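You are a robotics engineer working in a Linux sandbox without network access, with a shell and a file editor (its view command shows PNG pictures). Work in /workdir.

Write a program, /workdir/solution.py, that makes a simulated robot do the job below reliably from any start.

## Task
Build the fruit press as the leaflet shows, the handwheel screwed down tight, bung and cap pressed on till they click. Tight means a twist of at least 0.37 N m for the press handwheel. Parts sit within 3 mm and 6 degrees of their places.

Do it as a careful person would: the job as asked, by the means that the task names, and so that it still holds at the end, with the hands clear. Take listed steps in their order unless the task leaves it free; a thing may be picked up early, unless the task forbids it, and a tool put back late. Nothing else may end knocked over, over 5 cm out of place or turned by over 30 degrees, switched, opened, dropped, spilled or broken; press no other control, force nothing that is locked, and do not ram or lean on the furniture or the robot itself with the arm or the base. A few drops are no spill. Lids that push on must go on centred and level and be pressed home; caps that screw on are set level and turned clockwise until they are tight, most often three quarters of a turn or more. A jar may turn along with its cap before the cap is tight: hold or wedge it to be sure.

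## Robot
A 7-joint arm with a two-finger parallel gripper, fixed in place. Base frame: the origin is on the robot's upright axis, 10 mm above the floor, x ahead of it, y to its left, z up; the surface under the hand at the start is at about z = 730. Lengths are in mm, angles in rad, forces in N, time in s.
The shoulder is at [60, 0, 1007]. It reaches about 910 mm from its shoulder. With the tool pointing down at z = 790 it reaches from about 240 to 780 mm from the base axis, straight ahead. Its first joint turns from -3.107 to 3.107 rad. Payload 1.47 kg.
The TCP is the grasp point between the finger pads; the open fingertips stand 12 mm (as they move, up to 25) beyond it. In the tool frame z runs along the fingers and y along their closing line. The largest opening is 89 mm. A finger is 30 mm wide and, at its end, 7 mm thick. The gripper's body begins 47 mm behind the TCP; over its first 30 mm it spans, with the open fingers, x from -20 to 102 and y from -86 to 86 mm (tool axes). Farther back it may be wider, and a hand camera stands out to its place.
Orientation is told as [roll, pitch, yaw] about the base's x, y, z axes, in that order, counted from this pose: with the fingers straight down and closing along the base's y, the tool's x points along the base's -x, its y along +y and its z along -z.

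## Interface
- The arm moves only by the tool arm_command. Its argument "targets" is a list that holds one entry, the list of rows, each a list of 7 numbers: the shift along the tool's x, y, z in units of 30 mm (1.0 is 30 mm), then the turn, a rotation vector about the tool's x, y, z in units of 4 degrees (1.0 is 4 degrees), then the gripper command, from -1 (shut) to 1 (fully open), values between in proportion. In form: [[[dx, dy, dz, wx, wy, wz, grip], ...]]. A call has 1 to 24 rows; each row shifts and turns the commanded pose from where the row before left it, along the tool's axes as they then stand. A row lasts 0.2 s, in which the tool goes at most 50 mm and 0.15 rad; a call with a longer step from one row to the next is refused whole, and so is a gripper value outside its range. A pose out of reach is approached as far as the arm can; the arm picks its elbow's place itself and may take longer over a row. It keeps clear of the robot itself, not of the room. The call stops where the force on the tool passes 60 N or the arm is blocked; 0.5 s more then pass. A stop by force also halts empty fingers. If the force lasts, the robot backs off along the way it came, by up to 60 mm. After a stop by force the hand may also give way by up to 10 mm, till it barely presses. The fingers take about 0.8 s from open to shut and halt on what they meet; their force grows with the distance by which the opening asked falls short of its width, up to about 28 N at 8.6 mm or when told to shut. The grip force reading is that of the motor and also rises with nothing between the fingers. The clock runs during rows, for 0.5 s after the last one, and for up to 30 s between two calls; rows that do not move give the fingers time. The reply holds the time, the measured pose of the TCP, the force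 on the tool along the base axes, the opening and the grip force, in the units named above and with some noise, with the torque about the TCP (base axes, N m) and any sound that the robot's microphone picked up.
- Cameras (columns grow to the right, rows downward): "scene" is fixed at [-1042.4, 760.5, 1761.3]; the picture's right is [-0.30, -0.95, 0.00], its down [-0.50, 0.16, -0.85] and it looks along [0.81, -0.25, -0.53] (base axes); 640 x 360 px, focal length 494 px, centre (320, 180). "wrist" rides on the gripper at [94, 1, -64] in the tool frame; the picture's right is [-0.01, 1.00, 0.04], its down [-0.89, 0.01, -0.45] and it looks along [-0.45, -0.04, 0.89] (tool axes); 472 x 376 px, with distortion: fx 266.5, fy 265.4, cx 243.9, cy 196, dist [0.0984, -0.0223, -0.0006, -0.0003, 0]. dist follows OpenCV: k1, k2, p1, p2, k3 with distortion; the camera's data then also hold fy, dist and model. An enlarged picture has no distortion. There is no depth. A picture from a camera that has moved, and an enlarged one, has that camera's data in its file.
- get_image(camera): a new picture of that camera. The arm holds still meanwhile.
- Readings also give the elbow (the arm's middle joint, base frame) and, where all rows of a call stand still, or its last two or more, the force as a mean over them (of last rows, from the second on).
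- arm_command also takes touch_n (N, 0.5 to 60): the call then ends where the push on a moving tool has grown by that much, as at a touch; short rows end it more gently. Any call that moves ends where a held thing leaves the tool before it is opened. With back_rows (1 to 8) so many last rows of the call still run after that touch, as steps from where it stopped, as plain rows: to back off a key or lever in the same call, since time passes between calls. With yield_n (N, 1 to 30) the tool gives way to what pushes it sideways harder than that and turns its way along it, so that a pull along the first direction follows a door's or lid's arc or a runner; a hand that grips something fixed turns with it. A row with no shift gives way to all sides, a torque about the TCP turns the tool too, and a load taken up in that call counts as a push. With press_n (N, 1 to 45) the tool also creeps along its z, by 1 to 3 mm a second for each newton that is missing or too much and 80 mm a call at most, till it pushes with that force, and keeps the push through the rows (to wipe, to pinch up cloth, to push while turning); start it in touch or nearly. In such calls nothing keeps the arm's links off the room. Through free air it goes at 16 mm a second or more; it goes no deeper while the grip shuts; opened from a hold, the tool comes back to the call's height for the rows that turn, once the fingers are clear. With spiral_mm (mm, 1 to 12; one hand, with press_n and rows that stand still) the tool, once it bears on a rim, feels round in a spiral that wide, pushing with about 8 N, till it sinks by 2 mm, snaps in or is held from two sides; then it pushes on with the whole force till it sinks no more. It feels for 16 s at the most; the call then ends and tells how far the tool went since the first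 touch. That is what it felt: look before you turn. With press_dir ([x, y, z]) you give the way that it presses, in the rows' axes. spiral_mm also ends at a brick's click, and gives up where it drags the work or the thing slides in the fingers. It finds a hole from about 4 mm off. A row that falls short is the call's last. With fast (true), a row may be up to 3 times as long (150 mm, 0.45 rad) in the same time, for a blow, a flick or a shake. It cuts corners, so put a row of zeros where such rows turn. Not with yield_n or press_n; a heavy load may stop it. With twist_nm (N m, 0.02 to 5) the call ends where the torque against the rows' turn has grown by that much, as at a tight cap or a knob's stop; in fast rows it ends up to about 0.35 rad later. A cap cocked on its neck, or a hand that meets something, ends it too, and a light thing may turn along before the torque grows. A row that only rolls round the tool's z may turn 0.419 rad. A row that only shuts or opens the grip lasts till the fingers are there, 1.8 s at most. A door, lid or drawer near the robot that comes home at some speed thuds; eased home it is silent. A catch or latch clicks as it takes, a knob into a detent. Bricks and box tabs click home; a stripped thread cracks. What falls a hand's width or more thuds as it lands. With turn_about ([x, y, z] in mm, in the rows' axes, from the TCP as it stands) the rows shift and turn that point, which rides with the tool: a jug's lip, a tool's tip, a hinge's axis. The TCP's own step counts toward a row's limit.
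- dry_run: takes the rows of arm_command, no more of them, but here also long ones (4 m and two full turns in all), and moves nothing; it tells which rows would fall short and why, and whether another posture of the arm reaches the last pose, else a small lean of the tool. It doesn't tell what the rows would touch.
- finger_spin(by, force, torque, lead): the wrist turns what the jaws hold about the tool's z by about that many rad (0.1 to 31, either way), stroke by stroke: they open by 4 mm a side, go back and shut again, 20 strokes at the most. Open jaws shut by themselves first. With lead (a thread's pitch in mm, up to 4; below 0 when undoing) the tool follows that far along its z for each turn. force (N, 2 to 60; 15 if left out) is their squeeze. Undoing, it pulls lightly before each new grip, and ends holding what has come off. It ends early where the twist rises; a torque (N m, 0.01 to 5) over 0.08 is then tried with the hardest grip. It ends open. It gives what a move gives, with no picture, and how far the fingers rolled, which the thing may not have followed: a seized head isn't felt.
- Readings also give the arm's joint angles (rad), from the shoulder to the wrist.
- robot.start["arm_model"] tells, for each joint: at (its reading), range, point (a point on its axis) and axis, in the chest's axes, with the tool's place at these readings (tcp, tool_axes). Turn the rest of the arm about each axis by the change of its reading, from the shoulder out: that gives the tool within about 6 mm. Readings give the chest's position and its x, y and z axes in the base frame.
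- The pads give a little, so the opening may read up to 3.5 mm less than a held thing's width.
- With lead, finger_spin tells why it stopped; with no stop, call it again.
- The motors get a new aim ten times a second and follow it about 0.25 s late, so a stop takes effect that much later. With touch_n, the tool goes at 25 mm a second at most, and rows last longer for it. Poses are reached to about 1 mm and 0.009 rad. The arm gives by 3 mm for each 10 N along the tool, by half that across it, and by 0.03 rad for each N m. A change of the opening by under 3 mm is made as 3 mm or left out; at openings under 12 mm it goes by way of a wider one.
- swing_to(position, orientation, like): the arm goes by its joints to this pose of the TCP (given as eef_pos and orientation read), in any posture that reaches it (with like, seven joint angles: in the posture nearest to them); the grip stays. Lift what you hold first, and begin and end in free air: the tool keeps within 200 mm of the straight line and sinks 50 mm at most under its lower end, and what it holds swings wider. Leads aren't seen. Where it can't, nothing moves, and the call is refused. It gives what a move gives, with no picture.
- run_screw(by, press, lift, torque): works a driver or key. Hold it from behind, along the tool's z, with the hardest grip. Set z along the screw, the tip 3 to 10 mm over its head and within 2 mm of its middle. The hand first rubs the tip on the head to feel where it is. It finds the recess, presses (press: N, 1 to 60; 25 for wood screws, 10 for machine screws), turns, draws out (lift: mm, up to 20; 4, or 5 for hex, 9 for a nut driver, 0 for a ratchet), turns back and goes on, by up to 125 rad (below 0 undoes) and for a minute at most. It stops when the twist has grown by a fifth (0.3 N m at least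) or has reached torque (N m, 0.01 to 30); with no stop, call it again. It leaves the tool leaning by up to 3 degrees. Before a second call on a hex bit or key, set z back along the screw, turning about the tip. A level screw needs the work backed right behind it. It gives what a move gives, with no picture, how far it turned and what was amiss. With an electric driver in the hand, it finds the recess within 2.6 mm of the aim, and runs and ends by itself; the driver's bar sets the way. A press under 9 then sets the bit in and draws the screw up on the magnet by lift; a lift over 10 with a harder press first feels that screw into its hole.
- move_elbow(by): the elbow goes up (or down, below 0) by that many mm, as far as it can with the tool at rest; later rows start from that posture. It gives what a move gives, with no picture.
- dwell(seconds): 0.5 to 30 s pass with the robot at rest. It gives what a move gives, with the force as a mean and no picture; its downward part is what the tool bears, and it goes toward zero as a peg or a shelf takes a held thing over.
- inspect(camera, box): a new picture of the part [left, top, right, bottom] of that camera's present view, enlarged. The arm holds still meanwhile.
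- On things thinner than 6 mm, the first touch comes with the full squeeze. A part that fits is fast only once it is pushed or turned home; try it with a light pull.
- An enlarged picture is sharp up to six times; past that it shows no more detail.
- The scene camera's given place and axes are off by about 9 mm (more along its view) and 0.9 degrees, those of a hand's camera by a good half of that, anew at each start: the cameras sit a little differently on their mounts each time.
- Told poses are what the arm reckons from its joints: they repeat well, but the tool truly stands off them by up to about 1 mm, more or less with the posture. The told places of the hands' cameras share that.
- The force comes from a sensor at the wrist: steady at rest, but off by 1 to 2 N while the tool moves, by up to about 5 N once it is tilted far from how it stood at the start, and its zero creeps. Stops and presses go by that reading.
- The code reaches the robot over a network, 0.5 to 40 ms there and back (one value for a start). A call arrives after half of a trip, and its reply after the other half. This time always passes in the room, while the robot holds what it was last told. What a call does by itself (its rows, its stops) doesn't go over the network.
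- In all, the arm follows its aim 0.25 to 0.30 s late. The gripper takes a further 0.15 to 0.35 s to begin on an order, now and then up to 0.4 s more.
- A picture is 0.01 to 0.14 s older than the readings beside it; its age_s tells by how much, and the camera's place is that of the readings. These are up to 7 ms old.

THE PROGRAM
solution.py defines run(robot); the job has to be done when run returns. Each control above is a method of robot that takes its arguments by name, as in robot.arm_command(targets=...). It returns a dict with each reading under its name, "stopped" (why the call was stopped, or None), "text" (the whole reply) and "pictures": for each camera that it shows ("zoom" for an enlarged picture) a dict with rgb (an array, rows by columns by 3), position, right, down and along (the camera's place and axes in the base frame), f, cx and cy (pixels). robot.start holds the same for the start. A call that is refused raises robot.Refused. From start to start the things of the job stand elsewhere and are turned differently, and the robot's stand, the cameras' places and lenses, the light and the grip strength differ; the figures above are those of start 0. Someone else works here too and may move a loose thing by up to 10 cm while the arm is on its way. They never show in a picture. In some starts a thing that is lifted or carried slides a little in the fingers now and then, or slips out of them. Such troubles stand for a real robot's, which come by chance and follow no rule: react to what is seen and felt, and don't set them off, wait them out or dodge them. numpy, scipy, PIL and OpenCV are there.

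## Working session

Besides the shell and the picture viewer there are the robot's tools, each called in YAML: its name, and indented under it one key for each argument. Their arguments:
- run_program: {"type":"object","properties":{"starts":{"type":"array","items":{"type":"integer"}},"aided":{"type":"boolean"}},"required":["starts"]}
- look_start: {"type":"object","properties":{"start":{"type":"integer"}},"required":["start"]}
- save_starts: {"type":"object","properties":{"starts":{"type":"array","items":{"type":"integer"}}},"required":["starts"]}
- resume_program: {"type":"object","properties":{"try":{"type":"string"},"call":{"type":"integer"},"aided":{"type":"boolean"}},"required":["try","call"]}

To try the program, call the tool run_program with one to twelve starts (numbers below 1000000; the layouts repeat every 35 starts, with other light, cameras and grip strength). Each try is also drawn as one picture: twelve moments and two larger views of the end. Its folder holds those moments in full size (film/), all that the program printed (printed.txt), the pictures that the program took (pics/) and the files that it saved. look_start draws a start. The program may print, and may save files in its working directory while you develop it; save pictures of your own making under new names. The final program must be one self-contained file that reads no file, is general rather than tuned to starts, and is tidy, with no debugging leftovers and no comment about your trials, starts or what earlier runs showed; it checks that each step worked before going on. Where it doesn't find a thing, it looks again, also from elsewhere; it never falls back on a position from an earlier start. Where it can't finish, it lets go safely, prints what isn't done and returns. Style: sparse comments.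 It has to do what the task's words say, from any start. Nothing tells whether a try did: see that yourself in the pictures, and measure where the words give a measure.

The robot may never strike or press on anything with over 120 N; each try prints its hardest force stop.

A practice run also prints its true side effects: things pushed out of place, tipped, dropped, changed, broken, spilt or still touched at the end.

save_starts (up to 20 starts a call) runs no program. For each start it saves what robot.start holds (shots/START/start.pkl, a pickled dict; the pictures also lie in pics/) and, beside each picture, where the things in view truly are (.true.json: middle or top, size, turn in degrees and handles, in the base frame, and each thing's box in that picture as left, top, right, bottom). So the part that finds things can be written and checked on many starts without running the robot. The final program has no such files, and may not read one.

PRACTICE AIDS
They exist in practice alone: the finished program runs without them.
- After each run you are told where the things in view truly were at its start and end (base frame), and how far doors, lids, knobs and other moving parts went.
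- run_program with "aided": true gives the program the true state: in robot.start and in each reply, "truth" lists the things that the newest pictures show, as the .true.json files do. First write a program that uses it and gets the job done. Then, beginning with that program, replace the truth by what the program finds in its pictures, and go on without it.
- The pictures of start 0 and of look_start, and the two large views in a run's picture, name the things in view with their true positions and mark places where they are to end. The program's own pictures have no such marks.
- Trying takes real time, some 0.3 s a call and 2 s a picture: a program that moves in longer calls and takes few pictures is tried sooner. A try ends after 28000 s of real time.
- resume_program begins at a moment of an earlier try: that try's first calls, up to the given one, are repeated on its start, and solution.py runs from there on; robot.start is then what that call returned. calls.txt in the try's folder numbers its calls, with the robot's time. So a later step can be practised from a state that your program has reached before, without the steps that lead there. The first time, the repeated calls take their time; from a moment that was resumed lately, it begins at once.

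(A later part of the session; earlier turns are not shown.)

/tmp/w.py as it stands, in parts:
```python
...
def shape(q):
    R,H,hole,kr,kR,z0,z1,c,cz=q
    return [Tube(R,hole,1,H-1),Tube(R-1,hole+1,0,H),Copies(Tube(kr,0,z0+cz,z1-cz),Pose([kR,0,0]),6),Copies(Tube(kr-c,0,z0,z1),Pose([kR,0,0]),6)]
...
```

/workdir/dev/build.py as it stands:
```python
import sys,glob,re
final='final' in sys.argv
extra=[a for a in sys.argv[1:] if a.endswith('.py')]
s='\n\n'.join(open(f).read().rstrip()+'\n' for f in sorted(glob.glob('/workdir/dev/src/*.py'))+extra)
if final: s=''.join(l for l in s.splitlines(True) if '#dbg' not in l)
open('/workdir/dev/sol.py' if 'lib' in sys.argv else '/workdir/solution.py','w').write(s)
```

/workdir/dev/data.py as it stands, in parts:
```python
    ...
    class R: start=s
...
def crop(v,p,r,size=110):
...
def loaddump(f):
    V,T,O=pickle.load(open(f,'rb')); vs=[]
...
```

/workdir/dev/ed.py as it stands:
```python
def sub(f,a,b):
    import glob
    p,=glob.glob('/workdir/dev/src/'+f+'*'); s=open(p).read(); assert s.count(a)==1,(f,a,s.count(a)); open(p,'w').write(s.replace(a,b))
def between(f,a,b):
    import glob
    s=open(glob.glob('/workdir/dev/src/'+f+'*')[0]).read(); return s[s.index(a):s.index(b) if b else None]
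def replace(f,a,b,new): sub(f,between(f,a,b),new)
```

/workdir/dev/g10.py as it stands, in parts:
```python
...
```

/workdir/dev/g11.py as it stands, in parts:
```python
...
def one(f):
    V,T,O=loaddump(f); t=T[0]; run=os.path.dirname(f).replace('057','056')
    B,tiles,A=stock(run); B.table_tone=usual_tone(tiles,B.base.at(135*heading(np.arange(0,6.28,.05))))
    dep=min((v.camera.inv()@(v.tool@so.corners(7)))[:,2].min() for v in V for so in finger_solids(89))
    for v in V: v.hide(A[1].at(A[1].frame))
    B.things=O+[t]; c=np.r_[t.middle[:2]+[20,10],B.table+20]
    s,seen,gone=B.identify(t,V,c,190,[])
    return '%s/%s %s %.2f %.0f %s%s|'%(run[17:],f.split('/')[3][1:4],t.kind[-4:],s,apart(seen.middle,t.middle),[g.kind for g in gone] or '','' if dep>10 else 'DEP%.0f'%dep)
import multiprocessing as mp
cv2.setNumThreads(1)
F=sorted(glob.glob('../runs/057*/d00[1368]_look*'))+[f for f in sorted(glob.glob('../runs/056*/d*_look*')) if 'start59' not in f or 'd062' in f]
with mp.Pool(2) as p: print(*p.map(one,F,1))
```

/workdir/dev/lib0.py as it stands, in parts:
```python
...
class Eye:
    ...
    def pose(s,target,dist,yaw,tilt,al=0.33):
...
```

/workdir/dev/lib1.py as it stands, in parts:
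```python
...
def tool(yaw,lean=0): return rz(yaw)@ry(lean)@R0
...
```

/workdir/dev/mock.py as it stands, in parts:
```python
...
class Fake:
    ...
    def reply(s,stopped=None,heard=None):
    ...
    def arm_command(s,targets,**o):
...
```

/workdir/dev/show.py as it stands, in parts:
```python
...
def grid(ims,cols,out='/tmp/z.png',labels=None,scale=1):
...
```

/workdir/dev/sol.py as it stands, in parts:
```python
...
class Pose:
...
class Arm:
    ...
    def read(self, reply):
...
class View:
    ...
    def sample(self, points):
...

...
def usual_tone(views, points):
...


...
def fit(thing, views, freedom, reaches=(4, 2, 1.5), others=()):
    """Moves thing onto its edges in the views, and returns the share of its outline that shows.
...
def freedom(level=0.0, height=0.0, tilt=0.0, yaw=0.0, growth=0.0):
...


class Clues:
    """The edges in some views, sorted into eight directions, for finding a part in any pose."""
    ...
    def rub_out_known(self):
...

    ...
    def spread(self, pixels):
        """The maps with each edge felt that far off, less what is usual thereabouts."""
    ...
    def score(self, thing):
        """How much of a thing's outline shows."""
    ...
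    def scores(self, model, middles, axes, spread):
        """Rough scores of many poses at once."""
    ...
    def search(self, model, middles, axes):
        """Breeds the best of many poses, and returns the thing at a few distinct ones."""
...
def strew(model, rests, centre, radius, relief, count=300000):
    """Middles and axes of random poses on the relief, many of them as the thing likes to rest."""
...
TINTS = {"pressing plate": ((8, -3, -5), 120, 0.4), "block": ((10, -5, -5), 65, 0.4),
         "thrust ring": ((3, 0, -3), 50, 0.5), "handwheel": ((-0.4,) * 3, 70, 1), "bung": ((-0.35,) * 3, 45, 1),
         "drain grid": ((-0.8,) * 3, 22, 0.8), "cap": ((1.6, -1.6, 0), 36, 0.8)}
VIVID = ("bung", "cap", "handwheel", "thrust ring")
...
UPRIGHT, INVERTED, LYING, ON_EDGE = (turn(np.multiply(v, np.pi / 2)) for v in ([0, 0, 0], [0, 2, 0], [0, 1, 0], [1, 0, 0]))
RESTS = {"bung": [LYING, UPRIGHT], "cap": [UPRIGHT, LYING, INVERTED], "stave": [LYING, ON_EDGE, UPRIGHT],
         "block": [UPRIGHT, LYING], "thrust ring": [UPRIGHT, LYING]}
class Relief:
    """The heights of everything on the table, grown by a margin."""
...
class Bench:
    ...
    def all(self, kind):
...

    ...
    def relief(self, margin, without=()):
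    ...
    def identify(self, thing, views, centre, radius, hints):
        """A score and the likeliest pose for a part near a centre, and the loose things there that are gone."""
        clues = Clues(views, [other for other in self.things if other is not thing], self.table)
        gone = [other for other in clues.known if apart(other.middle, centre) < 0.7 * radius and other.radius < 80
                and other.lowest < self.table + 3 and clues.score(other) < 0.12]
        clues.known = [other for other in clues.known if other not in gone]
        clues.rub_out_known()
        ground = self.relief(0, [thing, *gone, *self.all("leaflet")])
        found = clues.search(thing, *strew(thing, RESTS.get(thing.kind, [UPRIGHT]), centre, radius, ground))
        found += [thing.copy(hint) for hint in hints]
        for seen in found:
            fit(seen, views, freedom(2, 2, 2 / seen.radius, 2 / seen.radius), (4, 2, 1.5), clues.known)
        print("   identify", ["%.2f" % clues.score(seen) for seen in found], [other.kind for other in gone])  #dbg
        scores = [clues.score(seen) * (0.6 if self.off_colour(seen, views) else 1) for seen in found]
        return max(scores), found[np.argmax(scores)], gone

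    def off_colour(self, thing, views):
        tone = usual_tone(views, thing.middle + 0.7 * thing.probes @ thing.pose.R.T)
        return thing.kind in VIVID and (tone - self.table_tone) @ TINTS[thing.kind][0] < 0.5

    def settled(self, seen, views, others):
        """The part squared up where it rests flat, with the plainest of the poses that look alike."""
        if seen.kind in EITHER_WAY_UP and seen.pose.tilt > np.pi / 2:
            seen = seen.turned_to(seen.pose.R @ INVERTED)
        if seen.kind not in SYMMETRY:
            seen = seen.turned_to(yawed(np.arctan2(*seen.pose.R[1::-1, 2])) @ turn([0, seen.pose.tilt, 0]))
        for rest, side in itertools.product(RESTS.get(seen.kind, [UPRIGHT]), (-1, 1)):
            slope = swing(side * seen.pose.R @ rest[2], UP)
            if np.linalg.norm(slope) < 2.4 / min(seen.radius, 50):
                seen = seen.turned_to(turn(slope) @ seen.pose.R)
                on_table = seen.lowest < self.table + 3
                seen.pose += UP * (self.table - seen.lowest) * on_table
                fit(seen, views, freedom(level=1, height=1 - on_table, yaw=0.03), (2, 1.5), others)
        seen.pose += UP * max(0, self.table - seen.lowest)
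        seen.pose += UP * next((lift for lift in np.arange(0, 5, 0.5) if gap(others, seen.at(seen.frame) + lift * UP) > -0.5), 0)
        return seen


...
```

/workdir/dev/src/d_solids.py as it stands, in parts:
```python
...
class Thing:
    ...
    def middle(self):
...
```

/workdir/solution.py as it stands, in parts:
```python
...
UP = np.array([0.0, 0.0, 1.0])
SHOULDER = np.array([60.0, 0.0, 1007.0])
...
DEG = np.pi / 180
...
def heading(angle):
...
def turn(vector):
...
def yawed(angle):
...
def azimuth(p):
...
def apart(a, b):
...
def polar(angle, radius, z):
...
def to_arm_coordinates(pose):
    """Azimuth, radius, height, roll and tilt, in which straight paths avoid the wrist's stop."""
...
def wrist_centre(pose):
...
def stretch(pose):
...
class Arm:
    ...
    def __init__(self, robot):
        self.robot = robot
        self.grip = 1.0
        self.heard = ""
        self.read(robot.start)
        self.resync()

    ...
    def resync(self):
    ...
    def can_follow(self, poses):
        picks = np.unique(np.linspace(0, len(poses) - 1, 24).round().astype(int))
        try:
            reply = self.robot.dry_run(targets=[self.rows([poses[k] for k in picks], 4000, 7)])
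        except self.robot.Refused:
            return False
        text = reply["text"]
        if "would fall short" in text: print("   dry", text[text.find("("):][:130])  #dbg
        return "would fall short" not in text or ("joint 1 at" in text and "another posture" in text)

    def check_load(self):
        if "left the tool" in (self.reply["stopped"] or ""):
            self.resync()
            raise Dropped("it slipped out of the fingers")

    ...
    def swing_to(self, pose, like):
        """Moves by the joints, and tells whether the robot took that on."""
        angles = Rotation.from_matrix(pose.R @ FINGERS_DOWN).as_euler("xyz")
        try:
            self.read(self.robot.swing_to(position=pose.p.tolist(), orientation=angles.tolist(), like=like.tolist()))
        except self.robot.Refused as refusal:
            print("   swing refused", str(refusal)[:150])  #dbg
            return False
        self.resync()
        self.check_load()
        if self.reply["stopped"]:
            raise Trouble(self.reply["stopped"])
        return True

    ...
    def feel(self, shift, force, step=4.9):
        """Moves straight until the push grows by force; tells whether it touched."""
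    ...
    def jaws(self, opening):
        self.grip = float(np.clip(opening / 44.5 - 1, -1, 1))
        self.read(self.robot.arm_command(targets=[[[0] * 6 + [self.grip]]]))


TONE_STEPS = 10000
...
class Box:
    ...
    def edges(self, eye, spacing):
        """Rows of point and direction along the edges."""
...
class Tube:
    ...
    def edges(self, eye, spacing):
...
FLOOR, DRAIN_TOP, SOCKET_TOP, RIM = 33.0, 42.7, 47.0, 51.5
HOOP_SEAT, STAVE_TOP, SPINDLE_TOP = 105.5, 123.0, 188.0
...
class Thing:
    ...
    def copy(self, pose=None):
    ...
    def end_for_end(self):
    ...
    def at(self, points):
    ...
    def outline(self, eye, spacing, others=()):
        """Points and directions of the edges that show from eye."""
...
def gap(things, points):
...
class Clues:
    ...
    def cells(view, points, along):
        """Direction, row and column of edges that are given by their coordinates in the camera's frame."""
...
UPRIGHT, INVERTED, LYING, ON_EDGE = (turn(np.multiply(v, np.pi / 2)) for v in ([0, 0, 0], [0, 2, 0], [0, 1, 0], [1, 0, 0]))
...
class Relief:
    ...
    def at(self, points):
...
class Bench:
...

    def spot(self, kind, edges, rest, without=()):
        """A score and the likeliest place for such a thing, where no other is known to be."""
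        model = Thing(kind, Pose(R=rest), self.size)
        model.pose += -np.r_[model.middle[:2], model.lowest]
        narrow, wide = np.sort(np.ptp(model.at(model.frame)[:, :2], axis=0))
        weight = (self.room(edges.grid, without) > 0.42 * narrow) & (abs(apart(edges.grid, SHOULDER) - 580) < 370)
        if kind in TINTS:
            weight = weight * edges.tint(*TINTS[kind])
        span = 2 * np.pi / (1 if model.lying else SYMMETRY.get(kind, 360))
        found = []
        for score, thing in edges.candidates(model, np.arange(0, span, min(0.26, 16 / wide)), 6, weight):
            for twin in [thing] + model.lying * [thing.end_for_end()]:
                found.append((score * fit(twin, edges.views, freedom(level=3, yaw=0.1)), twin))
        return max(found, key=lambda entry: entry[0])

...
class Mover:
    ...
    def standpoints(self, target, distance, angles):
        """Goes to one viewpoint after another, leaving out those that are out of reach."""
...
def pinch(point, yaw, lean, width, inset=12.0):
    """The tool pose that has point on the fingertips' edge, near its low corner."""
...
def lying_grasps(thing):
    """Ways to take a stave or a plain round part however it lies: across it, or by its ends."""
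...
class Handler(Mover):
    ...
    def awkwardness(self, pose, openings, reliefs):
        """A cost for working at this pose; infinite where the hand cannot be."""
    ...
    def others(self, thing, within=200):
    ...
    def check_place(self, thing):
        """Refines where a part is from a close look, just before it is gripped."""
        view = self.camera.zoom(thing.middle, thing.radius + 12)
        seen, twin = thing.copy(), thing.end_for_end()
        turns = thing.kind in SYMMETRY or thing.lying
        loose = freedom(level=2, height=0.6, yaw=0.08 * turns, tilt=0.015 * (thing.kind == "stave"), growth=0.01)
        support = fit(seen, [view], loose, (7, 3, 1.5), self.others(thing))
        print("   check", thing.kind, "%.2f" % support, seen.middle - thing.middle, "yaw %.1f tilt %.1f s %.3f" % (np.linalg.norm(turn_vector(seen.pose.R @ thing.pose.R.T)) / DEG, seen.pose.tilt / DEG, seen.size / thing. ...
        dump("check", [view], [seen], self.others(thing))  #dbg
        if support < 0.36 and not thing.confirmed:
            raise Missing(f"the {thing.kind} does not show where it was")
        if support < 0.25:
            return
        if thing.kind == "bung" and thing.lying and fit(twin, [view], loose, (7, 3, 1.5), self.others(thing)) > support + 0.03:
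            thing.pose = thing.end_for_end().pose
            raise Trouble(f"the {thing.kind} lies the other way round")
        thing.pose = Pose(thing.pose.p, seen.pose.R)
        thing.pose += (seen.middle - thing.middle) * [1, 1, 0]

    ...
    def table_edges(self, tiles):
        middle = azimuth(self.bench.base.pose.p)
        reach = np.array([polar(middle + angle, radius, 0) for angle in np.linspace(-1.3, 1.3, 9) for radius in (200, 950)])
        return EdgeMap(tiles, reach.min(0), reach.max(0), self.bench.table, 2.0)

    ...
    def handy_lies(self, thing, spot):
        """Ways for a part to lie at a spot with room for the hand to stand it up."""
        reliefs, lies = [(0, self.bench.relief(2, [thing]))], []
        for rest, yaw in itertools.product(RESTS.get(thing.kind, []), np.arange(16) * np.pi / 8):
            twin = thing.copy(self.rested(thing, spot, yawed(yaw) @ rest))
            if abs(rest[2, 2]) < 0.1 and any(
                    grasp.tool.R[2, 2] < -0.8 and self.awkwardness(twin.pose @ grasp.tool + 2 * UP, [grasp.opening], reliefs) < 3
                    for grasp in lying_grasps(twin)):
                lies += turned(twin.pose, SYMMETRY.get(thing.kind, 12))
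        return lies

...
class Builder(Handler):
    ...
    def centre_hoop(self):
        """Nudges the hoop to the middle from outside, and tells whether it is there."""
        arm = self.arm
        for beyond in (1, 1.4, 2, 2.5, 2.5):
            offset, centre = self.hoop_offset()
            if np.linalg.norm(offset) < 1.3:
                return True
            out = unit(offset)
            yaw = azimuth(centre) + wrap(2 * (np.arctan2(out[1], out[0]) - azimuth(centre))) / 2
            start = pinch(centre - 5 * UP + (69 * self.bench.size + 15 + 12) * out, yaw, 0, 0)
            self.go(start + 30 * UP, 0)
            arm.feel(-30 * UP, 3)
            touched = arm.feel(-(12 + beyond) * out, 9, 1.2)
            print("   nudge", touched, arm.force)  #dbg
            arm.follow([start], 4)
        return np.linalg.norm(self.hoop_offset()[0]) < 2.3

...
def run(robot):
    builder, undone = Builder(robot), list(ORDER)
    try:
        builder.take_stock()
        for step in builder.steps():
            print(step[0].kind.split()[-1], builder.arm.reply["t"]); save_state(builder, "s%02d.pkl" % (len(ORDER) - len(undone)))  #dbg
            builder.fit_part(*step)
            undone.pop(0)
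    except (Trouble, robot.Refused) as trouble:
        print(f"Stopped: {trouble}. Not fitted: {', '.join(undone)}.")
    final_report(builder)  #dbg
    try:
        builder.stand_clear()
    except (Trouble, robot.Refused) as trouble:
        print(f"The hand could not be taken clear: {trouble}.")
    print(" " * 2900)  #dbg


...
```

resume_program:
  try: "056_start59"
  call: 581

```text
start 59: the program ran to its end; ended at 1957 s after 826 calls; force stops 0; side effects: press washer was dropped, not set down; press handle was dropped, not set down; picture: runs/059_start59/film.png
truly, at the start (base frame, mm): oak stave middle [677.0, -393.0, 800.0], turned 93.0 degrees; oak stave middle [634.0, -395.0, 800.0], turned 93.0 degrees; oak stave middle [592.0, -397.0, 800.0], turned 93.0 degrees; oak stave middle [549.0, -399.0, 800.0], turned 93.0 degrees; oak stave middle [506.0, -401.0, 800.0], turned 93.0 degrees; oak stave middle [680.0, -458.0, 800.0], turned 93.0 degrees; oak stave middle [637.0, -460.0, 800.0], turned -89.0 degrees; oak stave middle [595.0, -462.0, 800.0], turned 93.0 degrees; oak stave middle [552.0, -464.0, 800.0], turned 93.0 degrees; oak stave middle [509.0, -466.0, 800.0], turned 93.0 degrees; basket hoop middle [89.0, -449.0, 758.0], turned -179.0 degrees; drain grid middle [-140.0, -479.0, 756.0], turned 39.0 degrees; pressing plate middle [181.0, -630.0, 778.0], turned 168.0 degrees; pressing block middle [-131.0, -698.0, 758.0], turned 164.0 degrees; pressing block middle [-63.0, -424.0, 758.0], turned 138.0 degrees; thrust ring middle [263.0, -373.0, 752.0], turned -177.0 degrees
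truly, at the end (base frame, mm): oak stave middle [376.0, -470.0, 828.0], turned 131.0 degrees; oak stave middle [383.0, -539.0, 828.0], turned 59.0 degrees; oak stave middle [320.0, -566.0, 828.0], turned 169.0 degrees; oak stave middle [275.0, -515.0, 828.0], turned 94.0 degrees; oak stave middle [310.0, -458.0, 828.0], turned -156.0 degrees; oak stave middle [391.0, -503.0, 828.0], turned 95.0 degrees; oak stave middle [356.0, -562.0, 828.0], turned 23.0 degrees; oak stave middle [289.0, -548.0, 828.0], turned 132.0 degrees; oak stave middle [283.0, -480.0, 828.0], turned 60.0 degrees; oak stave middle [344.0, -453.0, 828.0], turned 167.0 degrees; basket hoop middle [332.0, -509.0, 867.0], turned -157.0 degrees; pressing plate middle [332.0, -510.0, 829.0], turned -174.0 degrees; pressing block middle [332.0, -510.0, 870.0], turned -29.0 degrees; pressing block middle [331.0, -509.0, 890.0], turned -25.0 degrees; thrust ring middle [249.0, -507.0, 798.0], turned 27.0 degrees; press handwheel middle [132.0, -434.0, 757.0], turned 30.0 degrees
```

```bash
cd /workdir; grep -v "identify\|untwist\| hold \| check " runs/059_start59/printed.txt | cut -c1-120 | head -90
```

```text
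   plan 3.4 [ -1.1 422.2 779.5  -0.5  -0.2  -0.5] [ -1.1 575.6 971.2   0.6   0.3  -0.4]
   grip w 34.3 of 34.7 [-0.1 -0.3  0.1] [-0.9 -0.2  0.4]
   heard thud 847.9
DROP thrust ring
   look_for thrust ring 0.61 [ 196.3 -389.3  750.5] [-91.9  48.1 -18.1] tilt 176 low -3.2
   plan 0.5 [ -1.2 412.8 775.3  -0.2   0.   -0. ] [ -1.1 577.2 967.1   0.1   0.    0. ]
   grip w 32.8 of 34.7 [ 0.5 -0.1 -0.1] [-0.3 -0.3  0.4]
   down [ 0.3 -0.2  0.7]
BACK
   plan 1.5 [ -0.7 508.8 780.2  -0.1   0.    0. ] [ -1.1 577.2 972.    0.1   0.    0. ]
   grip w 22.2 of 21.7 [ 0.4  0.2 -0.2] [-0.4 -0.3  0.3]
   heard thud 935.0
DROP cap
   look_for cap 0.45 [ 285.2 -449.   793.7] [-10.3 -15.5  25.1] tilt 92 low 33.9
   plan 19.5 [ -1.1 478.4 818.7   0.1   0.1  -1.1] [ -1.8 538.6 792.5  -0.1   0.   -0.1]
   grip w 16.8 of 19.6 [-0.2  0.6 -0.1] [-1.6  0.  -0.1]
   work_free [-4.7  9.7  9.3  3.4]
   down [ 0.6  0.4 -0. ]
   look_for cap 0.43 [ -43.4 -520.8  757.9] [ -0.4  -1.6 -10.7] tilt 91 low -1.8
   plan 3.1 [ -1.8 531.2 781.2   1.4   0.    0. ] [ -1.8 534.2 775.6   1.8   1.    0.3]
   grip w 21.4 of 21.3 [-0.1 -0.6  0. ] [-0.4  0.5  0.3]
   down [-0.3 -0.5 -1. ]
   look_for cap 0.56 [ -58.  -519.2  756.7] [-10.1  -0.1 -11.9] tilt 1 low -2.4
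   plan 1.5 [ -1.8 532.4 780.2   0.1   0.    0. ] [ -1.1 577.2 972.    0.1   0.    0. ]
   grip w 21.8 of 21.7 [0.3 0.3 0.4] [-0.6  0.4  0.5]
   down [-0.1 -0.4 -4.5]
BACK
   plan 0.5 [ -1.6 529.1 775.3  -0.    0.    0. ] [ -1.1 577.2 967.1   0.1   0.    0. ]
   grip w 32.8 of 34.7 [0.  0.2 0.4] [-0.7  0.6  0.5]
DROP thrust ring
   look_for thrust ring 0.19 [ 238.4 -323.2  765.1] [ -9.7 182.7  -3.6] tilt 117 low -0.8
   look_for thrust ring 0.15 [ 232.1 -615.   777.1] [-132.     7.8    8.5] tilt 92 low 11.1
   look_for thrust ring 0.15 [ 595.5 -461.2  761.4] [87.4 44.7 -7.2] tilt 73 low -4.9
   look_for thrust ring 0.19 [ 539.9 -267.9  783. ] [161.8  12.8  14.4] tilt 92 low 16.9
   dry (row 2: the arm would meet the robot's body; short by 5.0 mm and 0.087 rad; another posture of the arm reaches th
   swing refused it found no way there; nothing moved
   unwind [ 0. -0.  0.  0. -0.  0.  0.]
   look_for thrust ring 0.20 [  84.1 -152.9  781.2] [-34.  127.8  12.6] tilt 54 low 16.1
   look_for thrust ring 0.17 [   2.1 -361.6  763.6] [ 14.  144.3  -5. ] tilt 106 low -2.7
   look_for thrust ring 0.19 [ 192.6 -618.   764.8] [ 74.5 113.   -3.8] tilt 90 low -1.1
   look_for thrust ring 0.17 [ 218.9 -624.3  768. ] [-159.2  106.8   -0.6] tilt 82 low 1.8
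FAILED the thrust ring cannot be found
   plan 1.5 [ -1.8 590.6 780.2   0.    0.    0. ] [ -1.1 577.2 972.    0.1   0.    0. ]
   grip w 21.8 of 21.7 [0.1 0.5 0. ] [-0.4  0.7  0.5]
   heard thud 1462.8
DROP cap
   look_for cap 0.51 [ 255.4 -466.6  791.9] [-20.4 -19.9  23.3] tilt 1 low 32.9
   plan 13.4 [ -1.2 493.  821.8   0.6   0.5  -0.8] [ -1.5 533.6 788.3   1.9   0.9   0.3]
   grip w 18.7 of 21.4 [ 0.5  1.  -0.5] [-1.3 -0.8  2.9]
   STOPPED 1531.2 stopped in row 3: the held thing left the tool; the commanded pose is now the measured one [ 243.  -45
cap: it slipped out of the fingers
   look_for cap 0.45 [ 255.3 -471.3  791.4] [-0.  -6.3 22.8] tilt 2 low 32.3
   plan 13.6 [ -1.2 499.4 822.1   0.8   0.6  -0.7] [ -1.5 532.2 788.9   1.7   0.9   0.2]
   grip w 19.9 of 21.2 [ 0.  -0.2  0.4] [-1.6  0.2  0.1]
   down [ 0.   0.3 -1.6]
   look_for cap 0.53 [ 137.  -523.8  756.8] [ -0.1   0.3 -11.9] tilt 1 low -2.2
   plan 1.5 [ -1.4 529.4 780.2   0.    0.    0. ] [ -1.1 577.2 972.    0.1   0.    0. ]
   grip w 22.2 of 21.7 [0.7 0.3 0.2] [-0.8  0.1  0.3]
   down [-0.   0.  -2.8]
BACK
   plan 0.5 [ -1.6 662.8 775.8  -0.2   0.    0. ] [ -1.1 577.2 967.5   0.1   0.    0. ]
   grip w 51.9 of 51.1 [ 0.4 -0.1  0.1] [-0.8  0.3  0.3]
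   heard thud 1698.7
DROP handwheel
   look_for handwheel 0.43 [ 289.3 -424.4  808.2] [-6.2  9.  39.6] tilt 34 low 37.7
   plan 5.2 [ -1.1 469.9 840.9   0.3   0.4  -0.3] [ -1.8 538.  778.1   1.8   1.    0.3]
   grip w 36.3 of 35.3 [-0.4 -0.3 -0.3] [-1.4 -0.1 -0.3]
   work_free [-2.9  6.9  5.8 -3.5]
   down [ 0.5 -0.3 -1.2]
   look_for handwheel 0.53 [ -47.1 -519.4  756.3] [  0.8  -0.3 -12.3] tilt 0 low -1.6
   plan 0.5 [ -1.8 530.4 775.8   0.2   0.    0. ] [ -1.1 577.2 967.5   0.1   0.    0. ]
   grip w 51.9 of 51.1 [ 0.3 -0.2 -0.1] [-0.4  0.2 -0.2]
   down [ 0.1 -0.8 -0.2]
BACK
   plan 0.5 [ -1.9 529.9 775.8  -0.2   0.    0. ] [ -1.1 577.2 967.5   0.1   0.    0. ]
   grip w 51.9 of 51.1 [-0.1  0.2  0.3] [-0.7  0.1 -0. ]
   heard thud 1876.4
DROP handwheel
   look_for handwheel 0.54 [ 121.  -416.2  756.2] [-127.8   81.4  -12.4] tilt 179 low -2.0
   plan 0.5 [ -1.4 420.7 775.8   0.2   0.    0. ] [ -1.1 577.2 967.5   0.1   0.    0. ]
   grip w 51.9 of 51.1 [-0.2  0.1  0.4] [-0.7 -0.4 -0.1]
   down [-0.4 -0.2  5. ]
BACK
                                                                                                                        
```

```bash
cd /workdir/dev; grep -A3 "DROP thrust" ../runs/059_start59/printed.txt | tail -3 | cut -c1-130; ls ../runs/059_start59/*look_thr* | head -3; f=$(ls ../runs/059_start59/*look_thr* | sed -n 2p); python3 - $f <<'EOF'
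from data import *
V,T,O=loaddump(sys.argv[1]); grid([crop(v,np.array([249,-507,798.]),70,280) for v in V],5)
EOF
```

```text
   identify ['0.30', '0.30', '0.30', '0.32', '0.30', '0.30', '-0.00'] []
   look_for thrust ring 0.19 [ 238.4 -323.2  765.1] [ -9.7 182.7  -3.6] tilt 117 low -0.8
   identify ['0.25', '0.24', '0.23', '0.24', '0.25', '0.25', '0.01'] []
../runs/059_start59/d002_look_thrustring.pkl
../runs/059_start59/d020_look_thrustring.pkl
../runs/059_start59/d021_look_thrustring.pkl
```

View /tmp/z.png

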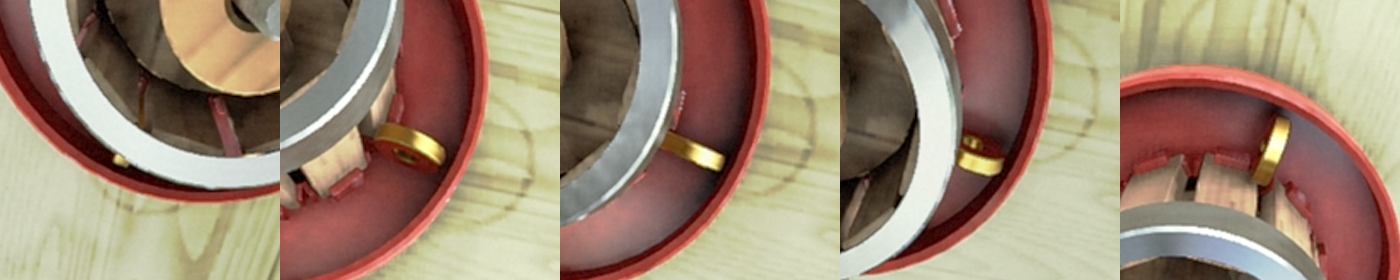

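```bash
cd /workdir/dev; cat > g13.py <<'EOF'
from data import *
V,T,O=loaddump('../runs/059_start59/d020_look_thrustring.pkl'); t=T[0]; tb=748.6; P=np.array([249,-507,798.])
C=Clues(V,O,tb); C.rub_out_known(); c=np.array([248,-506,768.]); wood=np.log([190,190,140])
def show(tag,m,a):
    F=C.search(t,m,a)
    for s in F: fit(s, V, freedom(2, 2, 2 / s.radius, 2 / s.radius), (4, 2, 1.5), C.known)
    print(tag,['%.2f/%.2f/%.0f'%(C.score(s),C.scores(t,s.middle[None],np.float32(s.pose.R[None]),C.spread(1))[0],np.linalg.norm(s.middle-P)) for s in F])
g=Relief([o for o in O if o.kind not in('leaflet','hoop')],tb,0)
show('local',*strew(t,RESTS[t.kind],c,15,g))
m,a=strew(t,RESTS[t.kind],c,190,g); show('nohoop',m,a)
pts=(m+a[:,:,0]*.7*t.bounds.half[0]).reshape(500,-1,3)
for col in ((3,0,-3),(0,5,-5)):
  vote=sum((((v.sample(pts)[0]-wood)@col).clip(0,1)) for v in V).ravel(); k=np.argsort(-vote)[:20000]; show(col,m[k],a[k])
EOF
python3 g13.py
```

```text
local ['0.42/0.31/7', '0.42/0.33/7', '0.43/0.33/7', '0.42/0.33/7', '0.42/0.33/7', '0.21/0.19/20']
nohoop ['0.29/0.29/126', '0.30/0.31/132', '0.30/0.27/134', '0.30/0.31/133', '0.30/0.32/129', '0.30/0.31/133']
(3, 0, -3) ['0.42/0.34/7', '0.17/0.12/107', '0.43/0.34/7', '0.42/0.31/7', '0.42/0.31/7']
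(0, 5, -5) ['0.30/0.30/130', '0.30/0.29/130', '0.27/0.25/136', '0.30/0.30/131', '0.29/0.30/133', '0.30/0.31/128']
```

```bash
cd /workdir/dev; python3 - <<'EOF'
from ed import *
sub('f_','''        ground = self.relief(0, [thing, *gone, *self.all("leaflet")])
        found = clues.search(thing, *strew(thing, RESTS.get(thing.kind, [UPRIGHT]), centre, radius, ground))
''','''        overhanging = [hoop for hoop in self.all("hoop") if hoop.lowest > self.table + 50]
        ground = self.relief(0, [thing, *gone, *overhanging, *self.all("leaflet")])
        middles, axes = strew(thing, RESTS.get(thing.kind, [UPRIGHT]), centre, radius, ground)
        if thing.kind in VIVID:
            points = (middles + 0.7 * thing.bounds.half[0] * axes[:, :, 0]).reshape(500, -1, 3)
            votes = sum(usable * self.tinted(thing, tone) for tone, usable in (view.sample(points) for view in views))
            likely = np.argsort(-votes.ravel())[:max(5000, np.sum(votes > 1))]
            middles, axes = middles[likely], axes[likely]
        found = clues.search(thing, middles, axes)
''')
replace('f_','    def off_colour(','    def settled(','''    def tinted(self, thing, tone):
        return (tone - self.table_tone) @ TINTS[thing.kind][0] > 0.5

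    def off_colour(self, thing, views):
        tone = usual_tone(views, thing.middle + 0.7 * thing.probes @ thing.pose.R.T)
        return thing.kind in VIVID and not self.tinted(thing, tone)

''')
EOF
python3 - <<'EOF'
s=open('g11.py').read()
s=s.replace(".replace('057','056')",".replace('057','056').replace('058','056').replace('059_','056_')")
a=s.index("F=sorted"); b=s.index("\n",a)
s=s[:a]+"F=sorted(glob.glob('../runs/057*/d00[136]_look*'))+[f for f in sorted(glob.glob('../runs/05[24689]*/d*_look*')) if any(k in f for k in ('ring','cap','bung','wheel')) and ('056_start59' not in f or 'd062' in f) and not ('059_' in f and 'ring' in f and 'd020' not in f)]"+s[b:]
s=s.replace("B.things=O+[t]; c=","B.things=O+[t]\n    if '059_' in f and 'd020' in f: t.pose=Pose([249,-507,798])\n    c=")
open('g11.py','w').write(s)
EOF
python3 g11.py
```

```text
59/001 ring 0.25 11 | 59/003 ring 0.25 114 | 59/006 ring 0.27 194 | 19/006 bung 0.52 0 | 19/061 heel 0.48 0 | 19/066 cap 0.60 0 | 20/004 ring 0.60 0 | 20/060 cap 0.39 0 | 20/064 cap 0.45 0 | 21/001 heel 0.48 0 | 21/003 bung 0.47 0 | 21/056 heel 0.48 0 | 21/061 cap 0.41 0 | 21/065 cap 0.41 0 | 21/068 cap 0.47 0 | 21/072 cap 0.41 1 | 21/075 cap 0.41 0 | 21/079 cap 0.44 0 | 21/082 cap 0.45 0 | 21/086 cap 0.48 0 | 21/090 cap 0.49 0 | 22/055 cap 0.48 0 | 35/001 bung 0.48 0 | 36/006 bung 0.53 0 | 37/077 heel 0.45 0 | 37/086 cap 0.51 0 | 41/001 bung 0.46 0 | 44/001 bung 0.45 0 | 46/069 ring 0.64 0 | 46/072 ring 0.62 0 | 50/069 heel 0.46 0 | 55/001 bung 0.55 0 | 56/001 ring 0.16 1 | 56/003 ring 0.61 0 | 56/006 bung 0.51 0 | 58/001 heel 0.45 0 | 58/006 bung 0.47 0 | 58/072 ring 0.58 1 | 59/062 ring 0.46 0 | 59/003 cap 0.41 0 | 59/007 cap 0.46 0 | 59/011 cap 0.52 0 | 59/016 cap 0.49 1 | 59/020 cap 0.52 0 | 59/025 cap 0.46 0 | 59/029 cap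 0.51 0 | 59/007 cap 0.30 0 | 59/011 cap 0.50 0 | 59/015 cap 0.57 0 | 59/020 ring 0.43 7 | 59/029 cap 0.60 0 | 59/032 cap 0.58 1 | 59/036 cap 0.52 0 | 59/041 heel 0.40 0 | 59/045 heel 0.53 0 | 59/050 heel 0.51 0 |
```

```bash
cd /workdir; which black ruff pyflakes flake8 pylint 2>/dev/null; for f in dev/src/[a-i]*.py; do grep -n "" $f | grep -v "#dbg" | awk -v f=$(basename $f | cut -c1-3) '{l=$0; sub(/^[0-9]*:/,"",l); if (length(l)>120) print f, $0}'; done | wc -l; python3 dev/build.py final; python3 - <<'EOF'
import ast,re,collections
s=open('/workdir/solution.py').read(); t=ast.parse(s); print(len(s.splitlines()))
words=collections.Counter(re.findall(r'\w+',s))
for n in ast.walk(t):
    if isinstance(n,(ast.FunctionDef,ast.ClassDef)):
        used=sum(1 for m in ast.walk(t) if (isinstance(m,ast.Name) and m.id==n.name) or (isinstance(m,ast.Attribute) and m.attr==n.name))
        if not used and not n.name.startswith('__'): print('unused def',n.name)
    if isinstance(n,ast.FunctionDef):
        st={m.id for m in ast.walk(n) if isinstance(m,ast.Name) and isinstance(m.ctx,ast.Store)}|{a.arg for a in n.args.args}|{m.name for m in ast.walk(n) if isinstance(m,ast.ExceptHandler) and m.name}
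        ld={m.id for m in ast.walk(n) if isinstance(m,ast.Name) and isinstance(m.ctx,ast.Load)}
        if st-ld-{'_','self'}: print(n.name,st-ld-{'_','self'})
ld={m.id for m in ast.walk(t) if isinstance(m,ast.Name) and isinstance(m.ctx,ast.Load)}
print({m.id for n in t.body if isinstance(n,ast.Assign) for m in ast.walk(n) if isinstance(m,ast.Name) and isinstance(m.ctx,ast.Store)}-ld)
print({m.attr for m in ast.walk(t) if isinstance(m,ast.Attribute) and isinstance(m.ctx,ast.Store)}-{m.attr for m in ast.walk(t) if isinstance(m,ast.Attribute) and isinstance(m.ctx,ast.Load)})
EOF
awk 'length>120 {print NR": "$0}' solution.py
```

```text
29
2055
unused def run
swing_to {'refusal'}
edges {'eye'}
check_hold {'support'}
settle_hoop {'seat'}
recheck_hoop {'seat'}
centre_hoop {'touched'}
press_home {'seat'}
screw_wheel {'seat'}
set()
set()
142:     return 200 < stretch(pose) < 640 and apart(wrist_centre(pose), SHOULDER) > 180 and abs(to_arm_coordinates(pose)[3]) < 2.55
327:         return (np.float32(cv2.remap(self.packed, uv, None, cv2.INTER_LINEAR, borderMode=cv2.BORDER_REPLICATE)) / TONE_STEPS,
555:     "base": [Tube(106.6, 100.7, 28, RIM), Tube(103, 0, 29, FLOOR), Tube(6, 0, 30, 186.6), Tube(4.6, 0, 180, SPINDLE_TOP),
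571:     "leaflet": [Copies(Box([0, -240, 0], [5, 240, 340]), Pose(R=turn([0, 29 * DEG, 0]))), Box([100, -230, 0], [230, 230, 170])],
756:             found.append((score, Thing(model.kind, Pose(self.grid[y, x], yawed(best_yaw[y, x])) @ model.pose, model.size)))
763:     points, along = thing.outline(view.camera.p, 0.7 if thing.kind == "stave" else np.clip(thing.radius / 30, 1, 2.5), others)
804:         peaks = ((middle > left) & (middle >= right)) * middle / (0.5 * middle.max(1, keepdims=True) + 0.5 * middle + 0.05)
893:                 return [model.copy(Pose(middles[k], np.float64(axes[k])) @ Pose(-model.size * model.bounds.middle)) for k in set(best)]
931: UPRIGHT, INVERTED, LYING, ON_EDGE = (turn(np.multiply(v, np.pi / 2)) for v in ([0, 0, 0], [0, 2, 0], [0, 1, 0], [1, 0, 0]))
941:         corners = np.array([[0, 0]] + [corner + far for corner, patch in maps for far in (-1, np.add(patch.shape[::-1], 1))])
1017:         x, y = ((pose @ (along[:, None] * [0, 1, 0]) - edges.grid[0, 0])[:, :2] / 3).round().astype(int).clip(0, len(seen) - 2).T
1019:         last, first = np.unravel_index(np.where(abs(widths - 420) < 45, total[:, None] - total, -np.inf).argmax(), widths.shape)
1020:         self.things.append(Thing("leaflet", pose @ Pose([0, (along[first] + along[last]) / 2, 0]), (widths[last, first] + 16) / 480))
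1080:         seen.pose += UP * next((lift for lift in np.arange(0, 5, 0.5) if gap(others, seen.at(seen.frame) + lift * UP) > -0.5), 0)
1156:             if all(relief.overlap(cloud) <= most and apart(cloud, SHOULDER).min() > 140 for cloud, most in zip(clouds, allowed)):
1225:         for _ in self.standpoints(centre, 380, [(2.2, 0), (1.1, 0.35), (0, 0), (0, 0.3), (-1.1, 0.35), (-2.2, 0), (-1.5, -0.35)]):
1295:             tools = [pinch(height * UP + side * thing.size * heading(yaw + np.pi / 2), yaw, lean * DEG, width) for side in (-61.2, 61.2)]
1405:         return tight + straight_wrist + 4 * bank + 0.2 * to_arm_coordinates(pose)[3] ** 2 + max(0, abs(stretch(pose) - 430) - 185) / 15
1413:             result.append((grasp.cost + 4 * misses + self.awkwardness(pose, (grasp.width, grasp.opening), around), grasp))
1439:         return [other for other in self.bench.things if other is not thing and apart(other.middle, thing.middle) < within]
1452:         if thing.kind == "bung" and thing.lying and fit(twin, [view], loose, (7, 3, 1.5), self.others(thing)) > support + 0.03:
1501:         reach = np.array([polar(middle + angle, radius, 0) for angle in np.linspace(-1.3, 1.3, 9) for radius in (200, 950)])
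1550:             fits.append((fit(seen, [view], loose, (6 if stave else 4, 2.5, 1.5), self.others(thing)) - 0.08 * bool(slide), seen))
1590:         costs = [self.awkwardness(goal @ self.hold.inv() + 3 * UP, [self.arm.width + 8], reliefs) + 5 * goal.tilt for goal in goals]
1645:                     grasp.tool.R[2, 2] < -0.8 and self.awkwardness(twin.pose @ grasp.tool + 2 * UP, [grasp.opening], reliefs) < 3
1664: PARTS = ("full rack", "hoop", "pressing plate", "block", "block", "handwheel", "thrust ring", "cap", "drain grid", "bung")
1665: ORDER = ("bung", "drain grid", *["stave"] * 10, "hoop", "pressing plate", "block", "block", "thrust ring", "handwheel", "cap")
1671: PROBES = [radius * heading(2 * np.pi * np.arange(count) / count) for radius, count in ((0, 1), (0, 1), (1.4, 6), (2.8, 12))]
1828:             poses = [pinch(spot.p, spot.yaw + side * np.pi / 2, lean * DEG, width) for side in (-1, 1) for lean in (30, 38)]
```

```bash
cd /workdir/dev; cp -r src /tmp/src_059; cat > /tmp/p7.py <<'EOF'
import sys; sys.path.insert(0,'/workdir/dev')
from ed import *
sub('a_','''    return 200 < stretch(pose) < 640 and apart(wrist_centre(pose), SHOULDER) > 180 and abs(to_arm_coordinates(pose)[3]) < 2.55
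''','''    return (200 < stretch(pose) < 640 and apart(wrist_centre(pose), SHOULDER) > 180
            and abs(to_arm_coordinates(pose)[3]) < 2.55)
''')
sub('b_','''        except self.robot.Refused as refusal:
            print("   swing refused", str(refusal)[:150])  #dbg
''','''        except self.robot.Refused:
            print("   swing refused")  #dbg
''')
sub('b_','''        self.grip = 1.0
''','''        self.grip, self.loaded = 1.0, False
''')
sub('b_','''        if "left the tool" in (self.reply["stopped"] or ""):
            self.resync()
''','''        if "left the tool" in (self.reply["stopped"] or "") or self.loaded and self.width < 3:
            self.loaded = False
            self.resync()
''')
sub('b_','''        self.read(self.robot.arm_command(targets=[[[0] * 6 + [self.grip]]]))
''','''        self.read(self.robot.arm_command(targets=[[[0] * 6 + [self.grip]]]))
        self.loaded = opening == 0 and self.width > 4
''')
sub('c_','''        return (np.float32(cv2.remap(self.packed, uv, None, cv2.INTER_LINEAR, borderMode=cv2.BORDER_REPLICATE)) / TONE_STEPS,
                cv2.remap(self.clear, uv, None, cv2.INTER_NEAREST) > 0)
''','''        packed = cv2.remap(self.packed, uv, None, cv2.INTER_LINEAR, borderMode=cv2.BORDER_REPLICATE)
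        return np.float32(packed) / TONE_STEPS, cv2.remap(self.clear, uv, None, cv2.INTER_NEAREST) > 0
''')
sub('d_','''Tube(103, 0, 29, FLOOR), Tube(6, 0, 30, 186.6), Tube(4.6, 0, 180, SPINDLE_TOP),
''','''Tube(103, 0, 29, FLOOR),
             Tube(6, 0, 30, 186.6), Tube(4.6, 0, 180, SPINDLE_TOP),
''')
sub('d_','''29 * DEG, 0]))), Box([100''','''29 * DEG, 0]))),
                Box([100''')
sub('e_f','''            found.append((score, Thing(model.kind, Pose(self.grid[y, x], yawed(best_yaw[y, x])) @ model.pose, model.size)))
''','''            found.append((score, model.copy(Pose(self.grid[y, x], yawed(best_yaw[y, x])) @ model.pose)))
''')
sub('e_f','''    points, along = thing.outline(view.camera.p, 0.7 if thing.kind == "stave" else np.clip(thing.radius / 30, 1, 2.5), others)
''','''    spacing = 0.7 if thing.kind == "stave" else np.clip(thing.radius / 30, 1, 2.5)
    points, along = thing.outline(view.camera.p, spacing, others)
''')
sub('e_f','''        peaks = ((middle > left) & (middle >= right)) * middle / (0.5 * middle.max(1, keepdims=True) + 0.5 * middle + 0.05)
''','''        strength = 2 * middle / (middle.max(1, keepdims=True) + middle + 0.1)
        peaks = ((middle > left) & (middle >= right)) * strength
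''')
sub('ef_','''                return [model.copy(Pose(middles[k], np.float64(axes[k])) @ Pose(-model.size * model.bounds.middle)) for k in set(best)]
''','''                origin = Pose(-model.size * model.bounds.middle)
                return [model.copy(Pose(middles[k], np.float64(axes[k])) @ origin) for k in set(best)]
''')
sub('f_','''UPRIGHT, INVERTED, LYING, ON_EDGE = (turn(np.multiply(v, np.pi / 2)) for v in ([0, 0, 0], [0, 2, 0], [0, 1, 0], [1, 0, 0]))
''','''UPRIGHT, INVERTED = np.eye(3), turn([0, np.pi, 0])
LYING, ON_EDGE = turn([0, np.pi / 2, 0]), turn([np.pi / 2, 0, 0])
''')
sub('f_','''        corners = np.array([[0, 0]] + [corner + far for corner, patch in maps for far in (-1, np.add(patch.shape[::-1], 1))])
''','''        corners = np.vstack([[0, 0]] + [[corner - 1, corner + patch.shape[::-1] + 1] for corner, patch in maps])
''')
replace('f_','        x, y = ((pose @ (along[:, None]','    def spot(','''        cells = (pose @ (along[:, None] * [0, 1, 0]) - edges.grid[0, 0])[:, :2] / 3
        x, y = cells.round().astype(int).clip(0, len(seen) - 2).T
        total, widths = np.cumsum(evidence[y, x]), along[:, None] - along
        spans = np.where(abs(widths - 420) < 45, total[:, None] - total, -np.inf)
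        last, first = along[list(np.unravel_index(spans.argmax(), spans.shape))]
        self.things.append(Thing("leaflet", pose @ Pose([0, (first + last) / 2, 0]), (last - first + 16) / 480))

''')
sub('f_','''        seen.pose += UP * next((lift for lift in np.arange(0, 5, 0.5) if gap(others, seen.at(seen.frame) + lift * UP) > -0.5), 0)
''','''        lifts = (lift for lift in np.arange(0, 5, 0.5) if gap(others, seen.at(seen.frame) + lift * UP) > -0.5)
        seen.pose += UP * next(lifts, 0)
''')
sub('g_','''.min() > 140 for cloud, most in zip''','''.min() > 140
                   for cloud, most in zip''')
sub('g_','''        for _ in self.standpoints(centre, 380, [(2.2, 0), (1.1, 0.35), (0, 0), (0, 0.3), (-1.1, 0.35), (-2.2, 0), (-1.5, -0.35)]):
''','''        angles = [(2.2, 0), (1.1, 0.35), (0, 0), (0, 0.3), (-1.1, 0.35), (-2.2, 0), (-1.5, -0.35)]
        for _ in self.standpoints(centre, 380, angles):
''')
sub('h_','''            tools = [pinch(height * UP + side * thing.size * heading(yaw + np.pi / 2), yaw, lean * DEG, width) for side in (-61.2, 61.2)]
''','''            wall = 61.2 * thing.size * heading(yaw + np.pi / 2)
            tools = [pinch(height * UP + side * wall, yaw, lean * DEG, width) for side in (-1, 1)]
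''')
sub('h_','''        return tight + straight_wrist + 4 * bank + 0.2 * to_arm_coordinates(pose)[3] ** 2 + max(0, abs(stretch(pose) - 430) - 185) / 15
''','''        strain = max(0, abs(stretch(pose) - 430) - 185) / 15
        return tight + straight_wrist + strain + 4 * bank + 0.2 * to_arm_coordinates(pose)[3] ** 2
''')
sub('h_','''            result.append((grasp.cost + 4 * misses + self.awkwardness(pose, (grasp.width, grasp.opening), around), grasp))
''','''            cost = grasp.cost + 4 * misses + self.awkwardness(pose, (grasp.width, grasp.opening), around)
            result.append((cost, grasp))
''')
sub('h_','''self.bench.things if other is not thing and apart(other.middle''','''self.bench.things
                if other is not thing and apart(other.middle''')
sub('h_','''        if thing.kind == "bung" and thing.lying and fit(twin, [view], loose, (7, 3, 1.5), self.others(thing)) > support + 0.03:
''','''        if thing.kind == "bung" and thing.lying and fit(twin, [view], loose, (7, 3, 1.5), others) > support + 0.03:
''')
sub('h_','''        seen, twin = thing.copy(), thing.end_for_end()
''','''        seen, twin, others = thing.copy(), thing.end_for_end(), self.others(thing)
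''')
sub('h_','''        support = fit(seen, [view], loose, (7, 3, 1.5), self.others(thing))
''','''        support = fit(seen, [view], loose, (7, 3, 1.5), others)
''')
sub('h_','''        middle = azimuth(self.bench.base.pose.p)
        reach = np.array([polar(middle + angle, radius, 0) for angle in np.linspace(-1.3, 1.3, 9) for radius in (200, 950)])
''','''        angles = azimuth(self.bench.base.pose.p) + np.linspace(-1.3, 1.3, 9)
        reach = np.array([polar(angle, radius, 0) for angle in angles for radius in (200, 950)])
''')
sub('h_','''            fits.append((fit(seen, [view], loose, (6 if stave else 4, 2.5, 1.5), self.others(thing)) - 0.08 * bool(slide), seen))
        support, seen = max(fits, key=lambda entry: entry[0])
''','''            support = fit(seen, [view], loose, (6 if stave else 4, 2.5, 1.5), self.others(thing))
            fits.append((support - 0.08 * bool(slide), seen))
        seen = max(fits, key=lambda entry: entry[0])[1]
        support = max(f[0] for f in fits)  #dbg
''')
sub('h_','''reliefs) + 5 * goal.tilt for goal in goals]''','''reliefs) + 5 * goal.tilt
                 for goal in goals]''')
sub('h_','''            if abs(rest[2, 2]) < 0.1 and any(
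                    grasp.tool.R[2, 2] < -0.8 and self.awkwardness(twin.pose @ grasp.tool + 2 * UP, [grasp.opening], reliefs) < 3
                    for grasp in lying_grasps(twin)):
''','''            if twin.lying and any(self.awkwardness(twin.pose @ grasp.tool + 2 * UP, [grasp.opening], reliefs) < 3
                                  for grasp in lying_grasps(twin) if grasp.tool.R[2, 2] < -0.8):
''')
replace('i_','PARTS = ','STACK = ','''PARTS = ("full rack", "hoop", "pressing plate", "block", "block", "handwheel", "thrust ring", "cap", "drain grid",
         "bung")
ORDER = ("bung", "drain grid", *["stave"] * 10, "hoop", "pressing plate", "block", "block", "thrust ring",
         "handwheel", "cap")
''')
sub('i_','''/ count) for radius, count in''','''/ count)
          for radius, count in''')
sub('i_','''            touched = arm.feel(-(12 + beyond) * out, 9, 1.2)
            print("   nudge", touched, arm.force)  #dbg''','''            arm.feel(-(12 + beyond) * out, 9, 1.2)
            print("   nudge", arm.force)  #dbg''')
sub('i_','''    builder, undone = Builder(robot), list(ORDER)
''','''    builder, undone = Builder(robot), list(ORDER)
    failures = Trouble, robot.Refused, ValueError, cv2.error
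''')
sub('i_','''    except (Trouble, robot.Refused) as trouble:
        print(f"Stopped''','''    except failures as trouble:
        print(f"Stopped''')
sub('i_','''    except (Trouble, robot.Refused) as trouble:
        print(f"The hand''','''    except failures as trouble:
        print(f"The hand''')
EOF
python3 /tmp/p7.py; python3 build.py final; awk 'length>120 {print NR": "$0}' ../solution.py; python3 -m py_compile ../solution.py; python3 g10.py; cat m.py | head -30
```

```text
1850:             poses = [pinch(spot.p, spot.yaw + side * np.pi / 2, lean * DEG, width) for side in (-1, 1) for lean in (30, 38)]
35:0,0,-0,0 36:0,0,-0,0 37:0,0,0,0 39:0,0,-0,0 40:-0,-2,0,-3 41:0,0,0,0 42:0,0,0,0 43:0,0,-0,0 44:0,0,-0,0 45:0,0,0,0 46:0,0,0,0 48:0,0,-0,0 50:0,12,-0,24 51:0,0,0,0 53:0,0,0,0 54:0,0,-0,0 55:0,0,0,0 56:0,0,0,0 57:0,0,-0,0 58:0,0,0,0 59:0,0,-0,0 60:0,0,-0,0
import sys; sys.path.insert(0,'/workdir/dev')
from mock import *
def one(n):
  b,r=builder(n,len(sys.argv)!=2); B=b.bench; t0=time.time(); out=[]
  for t,seat,f,*_ in b.steps():
    k=len(r.takes)
    try: f(t,b.seat(*seat))
    except Trouble as e: out.append('FAIL '+str(e)); b.held=None
    if t.kind=='hoop':
      aw=b.awkwardness; C=[]; b.awkwardness=lambda *a:(C.append(aw(*a)),C[-1])[1]; b.right_staves(); b.awkwardness=aw; out.append('p%.1f'%np.reshape(C,(10,4)).min(1).max())
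    if t.kind=='handwheel': t.pose=b.seat(157.5)
    if len(r.takes)-k>1: out.append(f'{t.kind}x{len(r.takes)-k}')
  print(n,round(r.worst),*out,end=' | ',flush=True)
import multiprocessing as mp
cv2.setNumThreads(1)
with mp.Pool(os.cpu_count()) as p: p.map(one,list(map(int,sys.argv[1:])) if sys.argv[1:] else [n for n in range(35) if os.path.exists(f'/tmp/found{n}.pkl')],1)
```

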